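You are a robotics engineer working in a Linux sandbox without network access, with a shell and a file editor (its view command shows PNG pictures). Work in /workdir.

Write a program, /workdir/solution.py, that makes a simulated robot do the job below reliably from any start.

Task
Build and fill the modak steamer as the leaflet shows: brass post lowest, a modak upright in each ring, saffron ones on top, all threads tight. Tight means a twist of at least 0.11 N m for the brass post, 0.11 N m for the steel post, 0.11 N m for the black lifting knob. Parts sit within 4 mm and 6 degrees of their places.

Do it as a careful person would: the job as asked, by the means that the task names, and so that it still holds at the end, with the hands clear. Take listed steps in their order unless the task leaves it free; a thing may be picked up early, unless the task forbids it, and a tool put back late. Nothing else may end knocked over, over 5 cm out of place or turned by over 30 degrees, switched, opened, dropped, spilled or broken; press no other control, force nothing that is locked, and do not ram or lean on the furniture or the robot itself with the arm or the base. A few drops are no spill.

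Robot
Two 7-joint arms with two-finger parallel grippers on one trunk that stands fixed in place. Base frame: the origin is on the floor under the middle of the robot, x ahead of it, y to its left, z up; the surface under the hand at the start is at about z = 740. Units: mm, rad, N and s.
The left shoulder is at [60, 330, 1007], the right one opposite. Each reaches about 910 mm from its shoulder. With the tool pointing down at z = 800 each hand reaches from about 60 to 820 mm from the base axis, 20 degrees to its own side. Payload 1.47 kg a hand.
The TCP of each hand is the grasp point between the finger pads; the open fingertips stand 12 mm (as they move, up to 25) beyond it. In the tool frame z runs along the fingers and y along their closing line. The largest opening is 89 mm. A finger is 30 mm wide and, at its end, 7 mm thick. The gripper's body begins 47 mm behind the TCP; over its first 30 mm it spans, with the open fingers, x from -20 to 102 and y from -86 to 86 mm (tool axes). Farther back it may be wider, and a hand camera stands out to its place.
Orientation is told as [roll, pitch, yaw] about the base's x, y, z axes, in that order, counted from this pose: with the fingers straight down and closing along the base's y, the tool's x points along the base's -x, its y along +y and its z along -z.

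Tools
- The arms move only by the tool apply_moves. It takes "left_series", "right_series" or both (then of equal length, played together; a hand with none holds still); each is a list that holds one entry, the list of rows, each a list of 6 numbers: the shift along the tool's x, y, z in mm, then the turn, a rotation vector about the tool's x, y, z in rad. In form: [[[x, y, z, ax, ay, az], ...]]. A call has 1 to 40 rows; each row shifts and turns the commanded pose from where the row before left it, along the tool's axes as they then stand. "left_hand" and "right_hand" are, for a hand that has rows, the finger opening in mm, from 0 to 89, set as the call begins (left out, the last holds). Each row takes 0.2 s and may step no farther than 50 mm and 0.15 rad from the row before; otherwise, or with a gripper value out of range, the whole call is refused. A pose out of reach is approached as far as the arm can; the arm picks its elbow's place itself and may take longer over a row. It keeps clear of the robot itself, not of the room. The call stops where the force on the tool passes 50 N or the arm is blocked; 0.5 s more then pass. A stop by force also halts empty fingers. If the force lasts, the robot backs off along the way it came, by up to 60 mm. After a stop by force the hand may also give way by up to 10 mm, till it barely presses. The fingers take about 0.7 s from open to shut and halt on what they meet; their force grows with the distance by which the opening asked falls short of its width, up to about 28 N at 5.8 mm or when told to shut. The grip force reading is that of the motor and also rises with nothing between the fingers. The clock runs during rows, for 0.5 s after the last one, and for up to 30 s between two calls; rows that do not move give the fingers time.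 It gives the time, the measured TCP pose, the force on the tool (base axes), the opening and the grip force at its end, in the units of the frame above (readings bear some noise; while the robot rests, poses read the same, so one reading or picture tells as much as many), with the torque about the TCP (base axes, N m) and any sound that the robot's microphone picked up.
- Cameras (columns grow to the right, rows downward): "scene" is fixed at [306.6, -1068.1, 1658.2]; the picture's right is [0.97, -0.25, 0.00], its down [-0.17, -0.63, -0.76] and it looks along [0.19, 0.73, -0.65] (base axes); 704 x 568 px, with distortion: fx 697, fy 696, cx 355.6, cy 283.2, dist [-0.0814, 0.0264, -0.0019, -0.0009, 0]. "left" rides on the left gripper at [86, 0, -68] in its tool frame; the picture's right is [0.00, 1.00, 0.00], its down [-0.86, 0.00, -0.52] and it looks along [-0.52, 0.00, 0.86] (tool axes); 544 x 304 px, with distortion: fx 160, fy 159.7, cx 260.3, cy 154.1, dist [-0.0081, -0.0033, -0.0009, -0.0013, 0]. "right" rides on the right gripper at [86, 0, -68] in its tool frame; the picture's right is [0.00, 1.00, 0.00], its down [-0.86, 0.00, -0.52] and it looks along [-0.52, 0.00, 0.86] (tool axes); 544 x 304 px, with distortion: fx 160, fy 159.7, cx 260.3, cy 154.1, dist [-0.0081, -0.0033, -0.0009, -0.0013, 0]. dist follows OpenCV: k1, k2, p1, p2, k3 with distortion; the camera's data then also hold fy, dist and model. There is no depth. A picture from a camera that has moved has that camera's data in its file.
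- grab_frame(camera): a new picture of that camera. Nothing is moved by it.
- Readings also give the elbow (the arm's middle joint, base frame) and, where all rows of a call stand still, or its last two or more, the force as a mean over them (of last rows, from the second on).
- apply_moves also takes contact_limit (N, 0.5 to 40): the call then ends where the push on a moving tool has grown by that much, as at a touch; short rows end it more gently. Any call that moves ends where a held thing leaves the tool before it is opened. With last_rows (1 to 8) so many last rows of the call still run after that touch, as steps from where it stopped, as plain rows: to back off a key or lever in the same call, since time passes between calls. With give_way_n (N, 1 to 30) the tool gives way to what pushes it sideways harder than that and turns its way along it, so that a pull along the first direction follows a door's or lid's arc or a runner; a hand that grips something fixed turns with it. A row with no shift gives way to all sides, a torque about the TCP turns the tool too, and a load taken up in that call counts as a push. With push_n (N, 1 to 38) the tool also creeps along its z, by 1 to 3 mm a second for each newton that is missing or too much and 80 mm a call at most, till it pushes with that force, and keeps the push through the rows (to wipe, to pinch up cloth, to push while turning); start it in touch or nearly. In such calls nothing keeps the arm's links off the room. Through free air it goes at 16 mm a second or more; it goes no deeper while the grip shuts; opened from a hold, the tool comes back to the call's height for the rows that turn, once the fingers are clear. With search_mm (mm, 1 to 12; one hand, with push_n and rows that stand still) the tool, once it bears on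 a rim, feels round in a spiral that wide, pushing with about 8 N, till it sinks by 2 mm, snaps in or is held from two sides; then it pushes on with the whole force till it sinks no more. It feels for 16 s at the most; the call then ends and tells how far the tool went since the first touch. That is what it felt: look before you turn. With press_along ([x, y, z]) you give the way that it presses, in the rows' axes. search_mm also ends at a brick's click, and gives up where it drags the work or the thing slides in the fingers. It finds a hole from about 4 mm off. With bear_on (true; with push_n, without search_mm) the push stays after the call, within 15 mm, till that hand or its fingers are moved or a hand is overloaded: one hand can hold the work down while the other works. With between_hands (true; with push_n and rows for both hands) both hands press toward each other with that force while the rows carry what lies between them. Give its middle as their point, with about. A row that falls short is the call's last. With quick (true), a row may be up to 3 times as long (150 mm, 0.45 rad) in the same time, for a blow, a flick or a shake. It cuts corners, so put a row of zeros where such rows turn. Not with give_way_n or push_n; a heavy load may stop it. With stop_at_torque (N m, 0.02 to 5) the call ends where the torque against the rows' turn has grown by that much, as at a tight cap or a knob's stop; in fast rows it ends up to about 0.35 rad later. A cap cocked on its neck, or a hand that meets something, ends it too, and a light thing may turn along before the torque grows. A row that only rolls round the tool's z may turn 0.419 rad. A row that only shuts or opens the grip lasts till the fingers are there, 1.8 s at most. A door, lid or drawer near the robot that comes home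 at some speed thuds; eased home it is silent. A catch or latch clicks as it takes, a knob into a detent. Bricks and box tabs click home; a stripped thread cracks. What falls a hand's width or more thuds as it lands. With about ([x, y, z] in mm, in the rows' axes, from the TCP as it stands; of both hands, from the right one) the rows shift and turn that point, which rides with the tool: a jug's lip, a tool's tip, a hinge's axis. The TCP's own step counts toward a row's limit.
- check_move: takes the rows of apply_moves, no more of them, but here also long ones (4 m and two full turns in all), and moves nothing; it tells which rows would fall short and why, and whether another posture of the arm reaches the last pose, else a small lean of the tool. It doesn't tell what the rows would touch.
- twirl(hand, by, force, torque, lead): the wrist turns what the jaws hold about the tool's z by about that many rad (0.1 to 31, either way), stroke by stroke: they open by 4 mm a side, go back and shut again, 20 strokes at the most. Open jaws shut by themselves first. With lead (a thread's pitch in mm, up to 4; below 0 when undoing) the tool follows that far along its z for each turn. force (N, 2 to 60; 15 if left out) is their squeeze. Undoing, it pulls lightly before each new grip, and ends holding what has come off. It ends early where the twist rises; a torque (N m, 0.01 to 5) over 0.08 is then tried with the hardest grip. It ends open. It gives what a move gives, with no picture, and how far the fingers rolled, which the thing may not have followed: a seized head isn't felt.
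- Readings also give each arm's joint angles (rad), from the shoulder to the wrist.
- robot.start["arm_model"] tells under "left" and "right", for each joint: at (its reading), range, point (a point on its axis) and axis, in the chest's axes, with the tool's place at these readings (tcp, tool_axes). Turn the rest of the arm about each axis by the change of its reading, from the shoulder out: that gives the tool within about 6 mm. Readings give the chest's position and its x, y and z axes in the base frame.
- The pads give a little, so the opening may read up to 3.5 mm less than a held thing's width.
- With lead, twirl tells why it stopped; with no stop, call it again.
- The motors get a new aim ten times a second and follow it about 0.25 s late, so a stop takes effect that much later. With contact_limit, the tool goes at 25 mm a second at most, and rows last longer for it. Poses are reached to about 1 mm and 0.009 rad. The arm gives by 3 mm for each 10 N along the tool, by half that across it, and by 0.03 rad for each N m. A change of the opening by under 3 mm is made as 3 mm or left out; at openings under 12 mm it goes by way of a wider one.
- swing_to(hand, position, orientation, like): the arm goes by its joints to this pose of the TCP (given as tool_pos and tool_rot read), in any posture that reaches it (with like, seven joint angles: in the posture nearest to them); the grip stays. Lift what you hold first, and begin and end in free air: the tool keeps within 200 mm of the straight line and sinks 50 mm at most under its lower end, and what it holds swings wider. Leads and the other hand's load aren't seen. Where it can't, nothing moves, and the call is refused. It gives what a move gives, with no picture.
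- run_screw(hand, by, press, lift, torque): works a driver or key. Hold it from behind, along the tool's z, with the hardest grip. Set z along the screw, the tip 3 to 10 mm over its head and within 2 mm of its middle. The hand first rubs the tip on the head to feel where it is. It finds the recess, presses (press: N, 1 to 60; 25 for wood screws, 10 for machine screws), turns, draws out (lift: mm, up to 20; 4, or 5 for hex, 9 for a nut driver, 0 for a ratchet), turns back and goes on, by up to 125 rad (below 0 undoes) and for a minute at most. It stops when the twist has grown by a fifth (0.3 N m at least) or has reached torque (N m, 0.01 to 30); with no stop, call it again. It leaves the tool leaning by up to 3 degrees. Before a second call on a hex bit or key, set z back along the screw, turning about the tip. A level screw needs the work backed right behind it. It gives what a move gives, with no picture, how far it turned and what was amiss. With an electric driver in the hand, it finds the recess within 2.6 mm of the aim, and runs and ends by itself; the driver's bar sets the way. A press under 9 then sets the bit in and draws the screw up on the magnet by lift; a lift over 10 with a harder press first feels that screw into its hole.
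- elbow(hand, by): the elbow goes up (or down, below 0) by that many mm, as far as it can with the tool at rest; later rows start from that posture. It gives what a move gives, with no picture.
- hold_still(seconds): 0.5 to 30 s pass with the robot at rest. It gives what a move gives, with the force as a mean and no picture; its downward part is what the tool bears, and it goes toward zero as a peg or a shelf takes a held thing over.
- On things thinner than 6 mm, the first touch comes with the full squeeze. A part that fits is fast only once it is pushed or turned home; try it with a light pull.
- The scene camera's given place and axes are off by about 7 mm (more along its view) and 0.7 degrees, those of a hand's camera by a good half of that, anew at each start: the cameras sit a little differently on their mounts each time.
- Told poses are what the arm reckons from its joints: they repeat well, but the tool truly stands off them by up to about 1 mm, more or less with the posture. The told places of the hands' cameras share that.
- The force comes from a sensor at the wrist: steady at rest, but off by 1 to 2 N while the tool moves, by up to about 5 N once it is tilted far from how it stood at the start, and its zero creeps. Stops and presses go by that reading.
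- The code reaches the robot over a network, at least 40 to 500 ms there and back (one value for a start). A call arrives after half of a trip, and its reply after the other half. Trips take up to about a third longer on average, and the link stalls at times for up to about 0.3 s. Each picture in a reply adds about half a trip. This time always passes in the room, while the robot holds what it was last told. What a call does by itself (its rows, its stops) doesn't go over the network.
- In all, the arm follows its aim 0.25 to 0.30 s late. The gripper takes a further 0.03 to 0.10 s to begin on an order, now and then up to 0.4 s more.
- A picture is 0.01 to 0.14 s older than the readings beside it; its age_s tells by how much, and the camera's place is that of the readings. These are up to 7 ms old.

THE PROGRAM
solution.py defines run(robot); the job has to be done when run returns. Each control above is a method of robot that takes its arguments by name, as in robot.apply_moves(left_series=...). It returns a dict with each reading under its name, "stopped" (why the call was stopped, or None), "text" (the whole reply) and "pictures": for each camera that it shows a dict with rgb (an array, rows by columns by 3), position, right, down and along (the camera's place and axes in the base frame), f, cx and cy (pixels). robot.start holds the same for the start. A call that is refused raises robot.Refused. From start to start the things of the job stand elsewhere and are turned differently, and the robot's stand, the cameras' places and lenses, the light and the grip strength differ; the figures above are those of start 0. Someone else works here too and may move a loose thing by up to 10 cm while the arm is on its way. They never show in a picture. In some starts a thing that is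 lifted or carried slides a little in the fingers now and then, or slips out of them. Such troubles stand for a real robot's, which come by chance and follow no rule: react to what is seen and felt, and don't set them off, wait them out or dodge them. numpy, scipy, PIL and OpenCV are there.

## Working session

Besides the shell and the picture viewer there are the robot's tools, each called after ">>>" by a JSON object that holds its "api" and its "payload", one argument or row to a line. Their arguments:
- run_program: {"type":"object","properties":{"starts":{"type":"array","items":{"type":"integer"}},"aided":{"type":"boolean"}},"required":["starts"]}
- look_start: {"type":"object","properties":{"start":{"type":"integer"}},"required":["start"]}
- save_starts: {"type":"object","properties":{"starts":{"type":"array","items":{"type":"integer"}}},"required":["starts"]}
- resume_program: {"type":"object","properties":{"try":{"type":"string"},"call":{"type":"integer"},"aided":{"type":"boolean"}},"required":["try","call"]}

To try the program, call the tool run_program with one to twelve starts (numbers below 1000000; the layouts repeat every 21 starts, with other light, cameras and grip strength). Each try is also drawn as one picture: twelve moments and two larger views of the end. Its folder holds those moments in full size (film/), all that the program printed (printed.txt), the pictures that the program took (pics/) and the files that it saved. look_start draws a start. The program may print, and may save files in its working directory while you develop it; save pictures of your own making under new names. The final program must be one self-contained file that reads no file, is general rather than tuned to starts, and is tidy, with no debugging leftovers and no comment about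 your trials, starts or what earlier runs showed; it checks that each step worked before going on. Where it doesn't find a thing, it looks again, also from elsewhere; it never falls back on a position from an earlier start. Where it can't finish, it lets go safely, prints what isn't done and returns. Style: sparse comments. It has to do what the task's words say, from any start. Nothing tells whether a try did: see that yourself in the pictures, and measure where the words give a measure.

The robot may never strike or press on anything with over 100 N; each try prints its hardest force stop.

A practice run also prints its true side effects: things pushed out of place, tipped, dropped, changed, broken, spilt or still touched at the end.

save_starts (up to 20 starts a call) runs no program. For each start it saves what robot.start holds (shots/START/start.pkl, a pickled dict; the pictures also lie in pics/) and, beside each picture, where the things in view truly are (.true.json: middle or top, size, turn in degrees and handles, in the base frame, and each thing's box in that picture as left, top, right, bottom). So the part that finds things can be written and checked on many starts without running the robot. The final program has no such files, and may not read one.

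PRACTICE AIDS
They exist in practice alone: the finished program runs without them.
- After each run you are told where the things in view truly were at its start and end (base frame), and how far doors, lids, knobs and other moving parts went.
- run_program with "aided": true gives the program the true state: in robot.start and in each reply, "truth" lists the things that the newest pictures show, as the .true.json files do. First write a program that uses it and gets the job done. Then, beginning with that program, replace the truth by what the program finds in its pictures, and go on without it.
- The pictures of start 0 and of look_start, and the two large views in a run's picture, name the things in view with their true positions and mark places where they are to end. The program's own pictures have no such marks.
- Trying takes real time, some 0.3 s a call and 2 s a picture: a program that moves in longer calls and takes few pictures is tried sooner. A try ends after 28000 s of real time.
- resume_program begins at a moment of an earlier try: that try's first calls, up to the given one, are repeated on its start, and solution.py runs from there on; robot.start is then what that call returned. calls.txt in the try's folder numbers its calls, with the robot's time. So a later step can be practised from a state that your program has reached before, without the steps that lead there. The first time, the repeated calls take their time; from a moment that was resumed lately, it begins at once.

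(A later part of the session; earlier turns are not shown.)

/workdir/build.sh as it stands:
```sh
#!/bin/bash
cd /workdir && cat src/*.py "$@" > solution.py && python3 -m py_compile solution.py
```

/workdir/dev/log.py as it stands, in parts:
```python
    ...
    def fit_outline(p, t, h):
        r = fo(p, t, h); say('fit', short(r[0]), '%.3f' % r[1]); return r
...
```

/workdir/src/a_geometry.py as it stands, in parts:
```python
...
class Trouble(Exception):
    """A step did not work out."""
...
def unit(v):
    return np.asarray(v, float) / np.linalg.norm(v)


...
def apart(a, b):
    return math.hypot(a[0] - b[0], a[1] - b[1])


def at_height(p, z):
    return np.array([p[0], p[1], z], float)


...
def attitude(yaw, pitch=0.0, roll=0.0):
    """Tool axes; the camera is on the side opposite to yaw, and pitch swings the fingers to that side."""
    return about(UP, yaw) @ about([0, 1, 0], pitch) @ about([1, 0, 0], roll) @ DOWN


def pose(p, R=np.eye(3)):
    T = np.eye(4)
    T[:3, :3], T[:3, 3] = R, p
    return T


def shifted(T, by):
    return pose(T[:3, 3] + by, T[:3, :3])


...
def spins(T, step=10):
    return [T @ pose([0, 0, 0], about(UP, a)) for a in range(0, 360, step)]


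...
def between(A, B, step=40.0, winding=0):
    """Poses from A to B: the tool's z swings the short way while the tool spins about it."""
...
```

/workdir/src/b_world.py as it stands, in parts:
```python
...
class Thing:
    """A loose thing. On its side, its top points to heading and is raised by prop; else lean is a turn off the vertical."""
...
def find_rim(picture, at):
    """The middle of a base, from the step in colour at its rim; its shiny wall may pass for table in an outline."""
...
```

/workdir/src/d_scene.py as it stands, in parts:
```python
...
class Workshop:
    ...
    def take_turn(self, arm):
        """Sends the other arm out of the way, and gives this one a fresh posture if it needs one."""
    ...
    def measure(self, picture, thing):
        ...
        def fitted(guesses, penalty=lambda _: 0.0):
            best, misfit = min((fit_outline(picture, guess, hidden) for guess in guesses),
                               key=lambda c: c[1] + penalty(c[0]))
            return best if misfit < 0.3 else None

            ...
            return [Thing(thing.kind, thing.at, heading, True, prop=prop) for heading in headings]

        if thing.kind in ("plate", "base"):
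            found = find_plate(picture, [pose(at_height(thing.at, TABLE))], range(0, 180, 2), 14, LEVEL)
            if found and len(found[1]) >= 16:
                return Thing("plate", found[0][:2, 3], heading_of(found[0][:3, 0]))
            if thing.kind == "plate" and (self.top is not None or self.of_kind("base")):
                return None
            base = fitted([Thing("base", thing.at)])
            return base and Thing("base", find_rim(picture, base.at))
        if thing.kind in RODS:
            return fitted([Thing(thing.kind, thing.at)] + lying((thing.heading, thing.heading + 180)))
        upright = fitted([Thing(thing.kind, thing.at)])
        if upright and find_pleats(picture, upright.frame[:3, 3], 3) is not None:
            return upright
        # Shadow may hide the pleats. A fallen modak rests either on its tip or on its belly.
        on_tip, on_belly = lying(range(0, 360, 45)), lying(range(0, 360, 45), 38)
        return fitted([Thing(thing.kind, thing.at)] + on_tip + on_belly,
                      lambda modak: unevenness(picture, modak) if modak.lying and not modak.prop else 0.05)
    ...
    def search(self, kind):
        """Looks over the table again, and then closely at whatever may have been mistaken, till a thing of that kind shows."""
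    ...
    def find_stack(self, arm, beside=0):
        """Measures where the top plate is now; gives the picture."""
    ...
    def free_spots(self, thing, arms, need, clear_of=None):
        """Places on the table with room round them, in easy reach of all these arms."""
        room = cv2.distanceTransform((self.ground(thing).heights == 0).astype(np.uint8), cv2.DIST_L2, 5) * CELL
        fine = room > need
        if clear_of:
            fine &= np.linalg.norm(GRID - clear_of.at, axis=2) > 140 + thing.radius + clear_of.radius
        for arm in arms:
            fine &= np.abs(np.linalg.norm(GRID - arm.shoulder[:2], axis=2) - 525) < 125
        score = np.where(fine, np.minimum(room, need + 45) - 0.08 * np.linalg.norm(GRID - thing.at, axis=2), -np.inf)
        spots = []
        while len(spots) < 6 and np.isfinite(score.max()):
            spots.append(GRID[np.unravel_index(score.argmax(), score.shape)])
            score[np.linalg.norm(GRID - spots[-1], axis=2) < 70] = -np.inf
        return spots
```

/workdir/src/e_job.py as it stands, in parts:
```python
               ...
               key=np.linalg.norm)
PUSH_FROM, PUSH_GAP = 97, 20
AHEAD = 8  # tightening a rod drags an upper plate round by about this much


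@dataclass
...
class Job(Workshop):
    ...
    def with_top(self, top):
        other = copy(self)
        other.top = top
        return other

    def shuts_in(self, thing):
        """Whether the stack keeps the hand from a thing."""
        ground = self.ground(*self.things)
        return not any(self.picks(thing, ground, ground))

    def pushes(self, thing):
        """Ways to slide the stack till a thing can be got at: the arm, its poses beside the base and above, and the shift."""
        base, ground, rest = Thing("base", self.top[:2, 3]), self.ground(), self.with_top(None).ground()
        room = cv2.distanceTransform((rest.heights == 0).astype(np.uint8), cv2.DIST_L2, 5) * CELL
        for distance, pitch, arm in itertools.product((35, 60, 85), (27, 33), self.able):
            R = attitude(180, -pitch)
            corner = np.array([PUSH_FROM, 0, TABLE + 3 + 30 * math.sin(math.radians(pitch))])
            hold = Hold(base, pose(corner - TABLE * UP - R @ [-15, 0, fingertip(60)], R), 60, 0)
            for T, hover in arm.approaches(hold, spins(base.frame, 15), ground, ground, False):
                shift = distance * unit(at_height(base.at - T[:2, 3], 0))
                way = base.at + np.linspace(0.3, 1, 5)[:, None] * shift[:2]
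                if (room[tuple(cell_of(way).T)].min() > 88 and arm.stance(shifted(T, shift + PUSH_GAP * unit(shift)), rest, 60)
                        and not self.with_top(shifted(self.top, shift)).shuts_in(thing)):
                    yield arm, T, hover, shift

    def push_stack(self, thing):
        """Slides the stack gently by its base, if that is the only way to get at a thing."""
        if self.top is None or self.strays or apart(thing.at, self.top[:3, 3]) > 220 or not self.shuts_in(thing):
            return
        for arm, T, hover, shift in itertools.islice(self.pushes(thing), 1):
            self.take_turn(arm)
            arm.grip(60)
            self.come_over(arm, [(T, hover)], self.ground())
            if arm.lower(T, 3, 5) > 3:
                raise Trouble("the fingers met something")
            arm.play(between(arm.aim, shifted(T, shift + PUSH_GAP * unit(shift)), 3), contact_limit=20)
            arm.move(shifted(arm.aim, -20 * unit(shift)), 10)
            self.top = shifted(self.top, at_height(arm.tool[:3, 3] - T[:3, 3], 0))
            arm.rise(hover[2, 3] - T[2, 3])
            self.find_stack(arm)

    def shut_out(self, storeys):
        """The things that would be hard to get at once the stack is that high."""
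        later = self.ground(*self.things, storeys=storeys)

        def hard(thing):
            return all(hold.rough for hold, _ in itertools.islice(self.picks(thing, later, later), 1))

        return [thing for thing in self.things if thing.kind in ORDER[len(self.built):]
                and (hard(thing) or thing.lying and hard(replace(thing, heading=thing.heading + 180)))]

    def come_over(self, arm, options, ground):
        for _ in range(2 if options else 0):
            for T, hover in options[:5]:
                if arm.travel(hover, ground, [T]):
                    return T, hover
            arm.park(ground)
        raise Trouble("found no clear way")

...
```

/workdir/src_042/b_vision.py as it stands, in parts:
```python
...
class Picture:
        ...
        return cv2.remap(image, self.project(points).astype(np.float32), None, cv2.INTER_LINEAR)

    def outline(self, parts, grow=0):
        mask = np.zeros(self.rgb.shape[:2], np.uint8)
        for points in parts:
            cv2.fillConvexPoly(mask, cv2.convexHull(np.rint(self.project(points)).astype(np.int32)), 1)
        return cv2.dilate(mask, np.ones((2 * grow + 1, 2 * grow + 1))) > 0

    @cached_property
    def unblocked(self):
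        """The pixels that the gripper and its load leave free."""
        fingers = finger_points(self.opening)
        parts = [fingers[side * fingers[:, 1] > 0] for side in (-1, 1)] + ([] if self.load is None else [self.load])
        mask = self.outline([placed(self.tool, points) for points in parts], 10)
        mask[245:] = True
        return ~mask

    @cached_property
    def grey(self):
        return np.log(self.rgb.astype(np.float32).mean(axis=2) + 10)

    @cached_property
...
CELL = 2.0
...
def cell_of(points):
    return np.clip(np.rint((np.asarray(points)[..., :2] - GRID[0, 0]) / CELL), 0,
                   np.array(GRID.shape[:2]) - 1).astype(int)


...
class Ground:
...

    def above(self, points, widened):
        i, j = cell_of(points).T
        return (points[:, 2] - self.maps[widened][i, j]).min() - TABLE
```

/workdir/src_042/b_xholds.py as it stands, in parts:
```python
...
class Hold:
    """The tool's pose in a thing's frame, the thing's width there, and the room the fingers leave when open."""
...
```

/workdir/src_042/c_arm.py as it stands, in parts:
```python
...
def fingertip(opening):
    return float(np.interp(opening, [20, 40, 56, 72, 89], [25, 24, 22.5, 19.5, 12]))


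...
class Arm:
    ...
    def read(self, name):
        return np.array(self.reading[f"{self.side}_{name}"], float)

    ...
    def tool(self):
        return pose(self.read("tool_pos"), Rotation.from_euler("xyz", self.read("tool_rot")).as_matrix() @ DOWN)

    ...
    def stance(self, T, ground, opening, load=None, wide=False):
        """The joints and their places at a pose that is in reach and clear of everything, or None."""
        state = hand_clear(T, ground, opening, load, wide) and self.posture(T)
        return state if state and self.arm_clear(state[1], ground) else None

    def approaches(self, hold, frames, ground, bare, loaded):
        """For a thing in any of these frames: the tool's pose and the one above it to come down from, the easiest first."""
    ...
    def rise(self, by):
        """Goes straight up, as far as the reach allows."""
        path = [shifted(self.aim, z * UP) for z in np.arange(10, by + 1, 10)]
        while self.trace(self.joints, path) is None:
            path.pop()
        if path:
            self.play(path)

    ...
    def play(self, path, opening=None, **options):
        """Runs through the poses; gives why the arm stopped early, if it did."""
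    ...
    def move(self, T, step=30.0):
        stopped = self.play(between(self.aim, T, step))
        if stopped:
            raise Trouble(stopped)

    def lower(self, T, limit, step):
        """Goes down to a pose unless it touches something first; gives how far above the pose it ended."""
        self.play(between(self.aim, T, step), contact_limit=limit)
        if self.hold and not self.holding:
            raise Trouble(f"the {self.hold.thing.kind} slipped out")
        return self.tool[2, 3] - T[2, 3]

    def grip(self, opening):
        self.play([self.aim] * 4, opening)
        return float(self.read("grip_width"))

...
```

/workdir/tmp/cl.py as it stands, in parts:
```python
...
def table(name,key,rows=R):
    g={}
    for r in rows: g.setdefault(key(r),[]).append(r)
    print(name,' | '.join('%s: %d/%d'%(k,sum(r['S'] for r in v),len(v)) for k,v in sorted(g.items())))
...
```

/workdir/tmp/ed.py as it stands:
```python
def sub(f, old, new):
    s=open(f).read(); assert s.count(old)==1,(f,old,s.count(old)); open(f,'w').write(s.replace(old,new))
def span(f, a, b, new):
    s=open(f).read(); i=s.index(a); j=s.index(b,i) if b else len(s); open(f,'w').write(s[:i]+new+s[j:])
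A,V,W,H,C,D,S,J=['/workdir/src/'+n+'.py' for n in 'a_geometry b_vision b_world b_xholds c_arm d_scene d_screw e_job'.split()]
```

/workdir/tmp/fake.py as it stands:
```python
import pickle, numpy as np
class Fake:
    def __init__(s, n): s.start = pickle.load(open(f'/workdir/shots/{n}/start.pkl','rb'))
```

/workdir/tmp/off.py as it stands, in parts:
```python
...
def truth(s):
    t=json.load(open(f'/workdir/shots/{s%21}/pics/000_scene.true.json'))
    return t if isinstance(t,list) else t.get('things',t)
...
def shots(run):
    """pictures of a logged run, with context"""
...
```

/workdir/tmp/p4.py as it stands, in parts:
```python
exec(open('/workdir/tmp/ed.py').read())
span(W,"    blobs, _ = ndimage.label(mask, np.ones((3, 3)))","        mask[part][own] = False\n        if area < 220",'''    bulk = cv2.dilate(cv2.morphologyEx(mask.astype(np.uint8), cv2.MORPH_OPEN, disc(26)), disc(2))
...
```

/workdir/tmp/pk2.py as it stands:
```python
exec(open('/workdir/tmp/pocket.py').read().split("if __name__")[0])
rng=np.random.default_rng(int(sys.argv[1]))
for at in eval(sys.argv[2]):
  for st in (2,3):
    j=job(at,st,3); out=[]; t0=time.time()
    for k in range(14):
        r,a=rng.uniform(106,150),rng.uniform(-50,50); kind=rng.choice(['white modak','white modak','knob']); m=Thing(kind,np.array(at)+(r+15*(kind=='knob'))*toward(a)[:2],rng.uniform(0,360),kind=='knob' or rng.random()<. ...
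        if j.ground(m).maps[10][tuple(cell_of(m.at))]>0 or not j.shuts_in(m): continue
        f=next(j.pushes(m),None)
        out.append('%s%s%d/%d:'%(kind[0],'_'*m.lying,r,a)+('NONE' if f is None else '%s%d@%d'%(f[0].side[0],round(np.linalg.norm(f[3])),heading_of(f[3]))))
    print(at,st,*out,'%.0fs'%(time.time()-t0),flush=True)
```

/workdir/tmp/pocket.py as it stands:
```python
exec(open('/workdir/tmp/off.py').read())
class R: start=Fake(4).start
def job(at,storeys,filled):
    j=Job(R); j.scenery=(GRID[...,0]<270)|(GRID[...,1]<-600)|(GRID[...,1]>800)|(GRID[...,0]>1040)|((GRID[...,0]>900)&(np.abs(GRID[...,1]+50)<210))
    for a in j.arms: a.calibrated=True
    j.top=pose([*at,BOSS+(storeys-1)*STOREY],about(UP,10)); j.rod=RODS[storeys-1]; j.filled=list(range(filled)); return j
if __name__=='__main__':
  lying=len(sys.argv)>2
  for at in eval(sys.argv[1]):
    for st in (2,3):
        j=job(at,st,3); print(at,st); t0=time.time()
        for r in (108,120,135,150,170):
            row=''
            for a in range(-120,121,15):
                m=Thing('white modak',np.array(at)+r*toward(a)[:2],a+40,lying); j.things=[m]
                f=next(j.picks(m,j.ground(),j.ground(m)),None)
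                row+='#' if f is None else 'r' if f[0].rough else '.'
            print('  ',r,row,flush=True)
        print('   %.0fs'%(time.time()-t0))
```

```bash
cd /workdir; cat > tmp/pk.py <<'E'
import re,glob
import numpy as np
from collections import defaultdict
res=defaultdict(list)
for f in sorted(glob.glob('/workdir/runs/0[34]*/log.txt')):
    L=open(f).read().split('\n')
    for i,l in enumerate(L):
        m=re.search(r'> seat \w+ T\[(.*?)\].* \. 3\.3',l)
        if not m: continue
        z=float(m.group(1).split()[2]); j=i+1; hs=[]
        while L[j].strip().startswith('#'):
            x=re.search(r"'contact_limit': 2.5\} \[.*?, .*?, (.*?)\]",L[j]); j+=1
            if x: hs.append(float(x.group(1))-z)
        k=0 if z<850 else 1 if z<920 else 2
        if '> run' in L[j]: res[k,'sunk'].append(hs[-1]); res[k,'miss']+=hs[:-1]
        else: res[k,'miss']+=hs
        if len(hs)>1: res[k,'first miss'].append(hs[0])
for k in sorted(res): v=np.sort(res[k]); print(k,len(v),v[:7].round(1),'med %.1f'%np.median(v),v[-7:].round(1))
E
python3 tmp/pk.py; cat > tmp/br.py <<'E'
exec(open('/workdir/tmp/off.py').read())
import re
for f in sorted(glob.glob('/workdir/runs/04[25]*/log.txt'))+sorted(glob.glob('/workdir/runs/033*/log.txt')):
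    run=os.path.dirname(f); L=open(f).read().split('\n'); ps=None; out=[]
    top=next((re.search(r'top T\[(.*?)\]',l).group(1) for l in L if 'top T[' in l),None)
    s=int(run.split('start')[1]); tb=[t for t in truth(s) if 'base' in t['name']][0]['centre'][:2]
    ref=np.array(tb)
    if top and apart(ref,[float(x) for x in top.split()])>12: ref=np.array([float(x) for x in top.split()[:2]]); out.append('moved')
    for i,l in enumerate(L):
        m=re.search(r'fit base@(\S+),(\S+) h0 (\S+)',l)
        if not m or float(m.group(3))>.3: continue
        k=int(next(re.search(r'pic (\d+)',x).group(1) for x in L[i::-1] if ' pic ' in x)); ps=ps or shots(run); p=ps[k-1]
        at=np.array([float(m.group(1)),float(m.group(2))]); rim=find_rim(p,at)
        if apart(at,ref)<20: out.append('%s%d o%+.1f%+.1f(%s) r%+.1f%+.1f'%('H' if p.load is not None else '',k,*(at-ref),m.group(3)[1:],*(rim-ref)))
    print(run[-11:],*out[:4],sep=' | ')
E
python3 tmp/br.py
```

```text
(0, 'first miss') 19 [ 9.8  9.9 10.4 10.4 10.6 10.7 10.8] med 11.0 [11.2 11.2 11.2 11.4 11.4 12.  12.4]
(0, 'miss') 82 [ 9.5  9.8  9.9 10.2 10.4 10.4 10.5] med 11.8 [12.9 12.9 13.  13.1 13.1 13.2 13.2]
(0, 'sunk') 29 [4.9 4.9 5.  5.  5.  5.1 5.5] med 5.6 [5.9 5.9 5.9 6.  6.2 6.3 7.2]
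(1, 'first miss') 10 [ 7.8  8.1  9.1  9.3  9.5  9.7 10.1] med 9.6 [ 9.3  9.5  9.7 10.1 10.7 10.8 11.3]
(1, 'miss') 43 [7.8 8.1 9.1 9.1 9.3 9.5 9.7] med 11.3 [14.1 14.9 15.  15.  15.1 15.1 15.1]
(1, 'sunk') 21 [4.2 4.4 4.5 4.5 4.5 4.7 4.7] med 5.0 [5.1 5.1 5.2 5.2 5.3 5.6 8. ]
(2, 'first miss') 17 [7.2 8.5 8.6 8.9 8.9 9.8 9.8] med 9.9 [10.1 10.1 10.1 10.2 10.4 10.5 11.2]
(2, 'miss') 94 [7.2 8.5 8.6 8.6 8.9 8.9 8.9] med 11.0 [12.  12.  12.  12.  12.1 12.1 12.1]
(2, 'sunk') 19 [5.6 5.9 6.1 6.2 6.3 6.3 6.3] med 6.4 [6.5 6.5 6.5 6.6 6.6 6.6 6.6]
042_start42 | 16 o-0.1-0.1(.004) r+0.1-0.4 | H20 o-0.7-0.2(.003) r-0.2+0.0
042_start43 | 16 o-0.6-0.7(.004) r-0.6-0.7 | H20 o-0.3-2.1(.002) r-0.3-2.1
042_start44 | 16 o+0.0-0.3(.010) r+0.2-0.1 | H20 o+0.5-1.8(.004) r+1.0-0.3
042_start45 | 16 o+1.8+0.4(.008) r+1.5+0.7 | H20 o+0.3+1.3(.008) r+4.0+1.8
042_start46 | 16 o-1.0+1.3(.011) r-1.0+1.5 | H20 o-0.6-0.7(.005) r-0.9+0.0
042_start47 | 16 o-0.4-0.3(.007) r-0.1-0.5 | H20 o-0.7-0.6(.005) r+1.5-1.3
042_start48 | 16 o+1.4+1.8(.005) r+1.6+1.3 | H20 o+0.9+2.3(.003) r+3.9-0.5 | 24 o+1.5+1.8(.006) r+1.8+1.1 | H28 o+1.1+1.6(.006) r+4.4+1.4
042_start49 | 16 o+0.3-0.6(.007) r+0.6-1.1 | H20 o+0.5-1.8(.003) r+0.8-1.6
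042_start50 | 16 o+0.2+0.1(.007) r+0.2+0.4 | H20 o-0.5+0.8(.005) r+1.2+0.8
042_start51 | 17 o-0.2-0.1(.011) r-0.7+0.2 | H21 o-1.9-0.5(.006) r-0.1+0.5
045_start46 | 16 o-1.0+1.4(.008) r-1.0+1.4 | H20 o-0.7-0.4(.004) r-1.0+0.1
045_start48 | 16 o+1.7+1.0(.005) r+2.0+0.8 | H20 o+1.0+2.3(.003) r+3.5-0.2
033_start32 | 16 o-0.9+0.2(.007) r-1.1+0.7 | H20 o-1.8+1.1(.006) r-0.0+1.6
033_start33 | 16 o-0.3+1.1(.008) r-0.3+0.1 | H20 o-1.0+0.8(.005) r+2.2+1.3
033_start34 | 17 o+1.8-0.6(.158) r+1.0+0.2 | H21 o-0.3-0.1(.090) r+2.2+0.7
033_start35 | 16 o-0.7-0.9(.013) r-0.7-0.7 | H20 o-0.2-2.6(.003) r-0.2-2.1
033_start36 | 23 o-0.4+1.1(.011) r+0.4+0.6 | H27 o-0.9+1.9(.005) r+0.1+0.9
033_start37
033_start38 | 16 o+0.5+0.0(.005) r+0.2-0.2 | H20 o-0.4-0.1(.004) r-0.1+0.4
033_start39 | 16 o-1.3+0.1(.012) r-1.0-0.6 | H20 o-2.0-0.1(.008) r+0.8-0.1
033_start40 | 17 o+0.3-1.0(.010) r+0.0-0.8 | H21 o-0.7+0.5(.003) r+0.0+0.0
033_start41 | 16 o+0.7+1.0(.017) r+1.0+0.8 | H20 o+0.5-1.3(.005) r+1.5+0.5
```

```bash
cd /workdir; grep "base@" runs/033_start37/log.txt | head -6; grep -h "fit base" runs/0[2-4]*/log.txt | awk '{print $NF}' | sort -n | awk '{a[NR]=$1} END{print NR; for(i=NR-40;i<=NR;i++) printf "%s ",a[i]}'; python3 - <<'E'
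exec(open('/workdir/tmp/off.py').read())
print([t['centre'] for t in truth(37) if 'base' in t['name']])
E
```

```text
  > inspect left base@590.4,79.1 h0
   fit base@502.3,36.7 h0 0.003
  < inspect base@502.3,36.7 h0
  > inspect left base@502.3,36.7 h0
   fit base@494.8,39.5 h0 0.063
  < inspect base@494.8,39.5 h0
146
0.017 0.017 0.018 0.019 0.019 0.020 0.020 0.020 0.034 0.037 0.040 0.040 0.042 0.048 0.050 0.052 0.052 0.052 0.055 0.058 0.063 0.065 0.066 0.072 0.074 0.074 0.074 0.075 0.077 0.077 0.078 0.078 0.079 0.082 0.083 0.088 0.090 0.097 0.107 0.109 0.158 [[588.0, 80.0, 763.0]]
```

```bash
cd /workdir; python3 - <<'E'
exec(open('/workdir/tmp/ed.py').read())
sub(D,'''            base = fitted([Thing("base", thing.at)])
            return base and Thing("base", find_rim(picture, base.at))
''','''            base, misfit = fit_outline(picture, Thing("base", thing.at), hidden)
            if misfit > 0.3:
                return None
            return base if misfit < 0.025 else Thing("base", find_rim(picture, base.at))
''')
sub(J,'PUSH_FROM, PUSH_GAP = 97, 20\n','')
sub(J,'''round by about this much
''','''round by about this much
RUN_UP = 24  # from where the fingers come down beside the base to where they push it
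''')
span(J,'    def pushes(self, thing):','    def shut_out(','''    def pushes(self, thing):
        """Ways to slide the stack till a thing can be got at: the arm, its first and last poses, and the one above."""
        base, ground, rest = Thing("base", self.top[:2, 3]), self.ground(), self.with_top(None).ground()
        for distance, pitch, arm in itertools.product((35, 60, 85), (27, 33), self.able):
            R, corner = attitude(180, -pitch), np.array([73 + RUN_UP, 0, 3 + 30 * math.sin(math.radians(pitch))])
            hold = Hold(base, pose(corner - R @ [-15, 0, fingertip(60)], R), 60, 0)
            for T, hover in arm.approaches(hold, spins(base.frame, 15), ground, ground, False):
                way = unit(at_height(base.at - T[:2, 3], 0))
                end, passed = shifted(T, (RUN_UP + distance) * way), base.at + np.linspace(12, distance, 5)[:, None] * way[:2]
                if (rest.room[tuple(cell_of(passed).T)].min() > 88 and arm.stance(end, rest, hold.opening)
                        and not self.with_top(shifted(self.top, distance * way)).shuts_in(thing)):
                    yield arm, T, end, hover

    def push_stack(self, thing):
        """Slides the stack gently by its base, if that is the only way to get at a thing."""
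        if self.top is None or self.strays or apart(thing.at, self.top[:3, 3]) > 220 or not self.shuts_in(thing):
            return
        for arm, T, end, hover in itertools.islice(self.pushes(thing), 1):
            self.take_turn(arm)
            arm.grip(60)
            self.come_over(arm, [(T, hover)], self.ground())
            if arm.lower(T, 3, 5) > 3:
                raise Trouble("the fingers met something")
            arm.play(between(arm.aim, end, 3), contact_limit=15)
            arm.move(shifted(arm.aim, RUN_UP * unit(T[:3, 3] - end[:3, 3])), 10)
            self.top = shifted(self.top, at_height(arm.tool[:3, 3] - T[:3, 3], 0))
            arm.rise(hover[2, 3] - T[2, 3])
            self.find_stack(arm)

''')
sub(V,'''    def above(self, points, widened):''','''    @cached_property
    def room(self):
        """How far each cell is from anything that stands on the table."""
        return cv2.distanceTransform((self.heights == 0).astype(np.uint8), cv2.DIST_L2, 5) * CELL

    def above(self, points, widened):''')
sub(D,'''        room = cv2.distanceTransform((self.ground(thing).heights == 0).astype(np.uint8), cv2.DIST_L2, 5) * CELL
''','''        room = self.ground(thing).room
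''')
E
sed -i "s/round(np.linalg.norm(f\[3\])),heading_of(f\[3\])/round(apart(f[1][:3,3],f[2][:3,3])-24),heading_of(f[2][:3,3]-f[1][:3,3])/" tmp/pk2.py
OMP_NUM_THREADS=1 python3 tmp/pk2.py 1 "[(628,98)]"; ./build.sh dev/log.py
```

```text
(628, 98) 2 k_107/25:l35@-104 w_140/-19:l35@59 k_129/-22:l35@59 w108/14:l35@-104 w112/31:l35@-104 w114/30:l35@-104 4s
(628, 98) 3 w_106/14:l35@-104 k_115/13:l35@-104 w115/33:l35@-104 k_113/-12:l35@59 w_113/-10:l60@-119 w134/-6:l60@-105 k_141/-15:l35@59 w_149/-25:l35@59 w_117/26:l35@-104 k_124/16:l35@-104 17s
```

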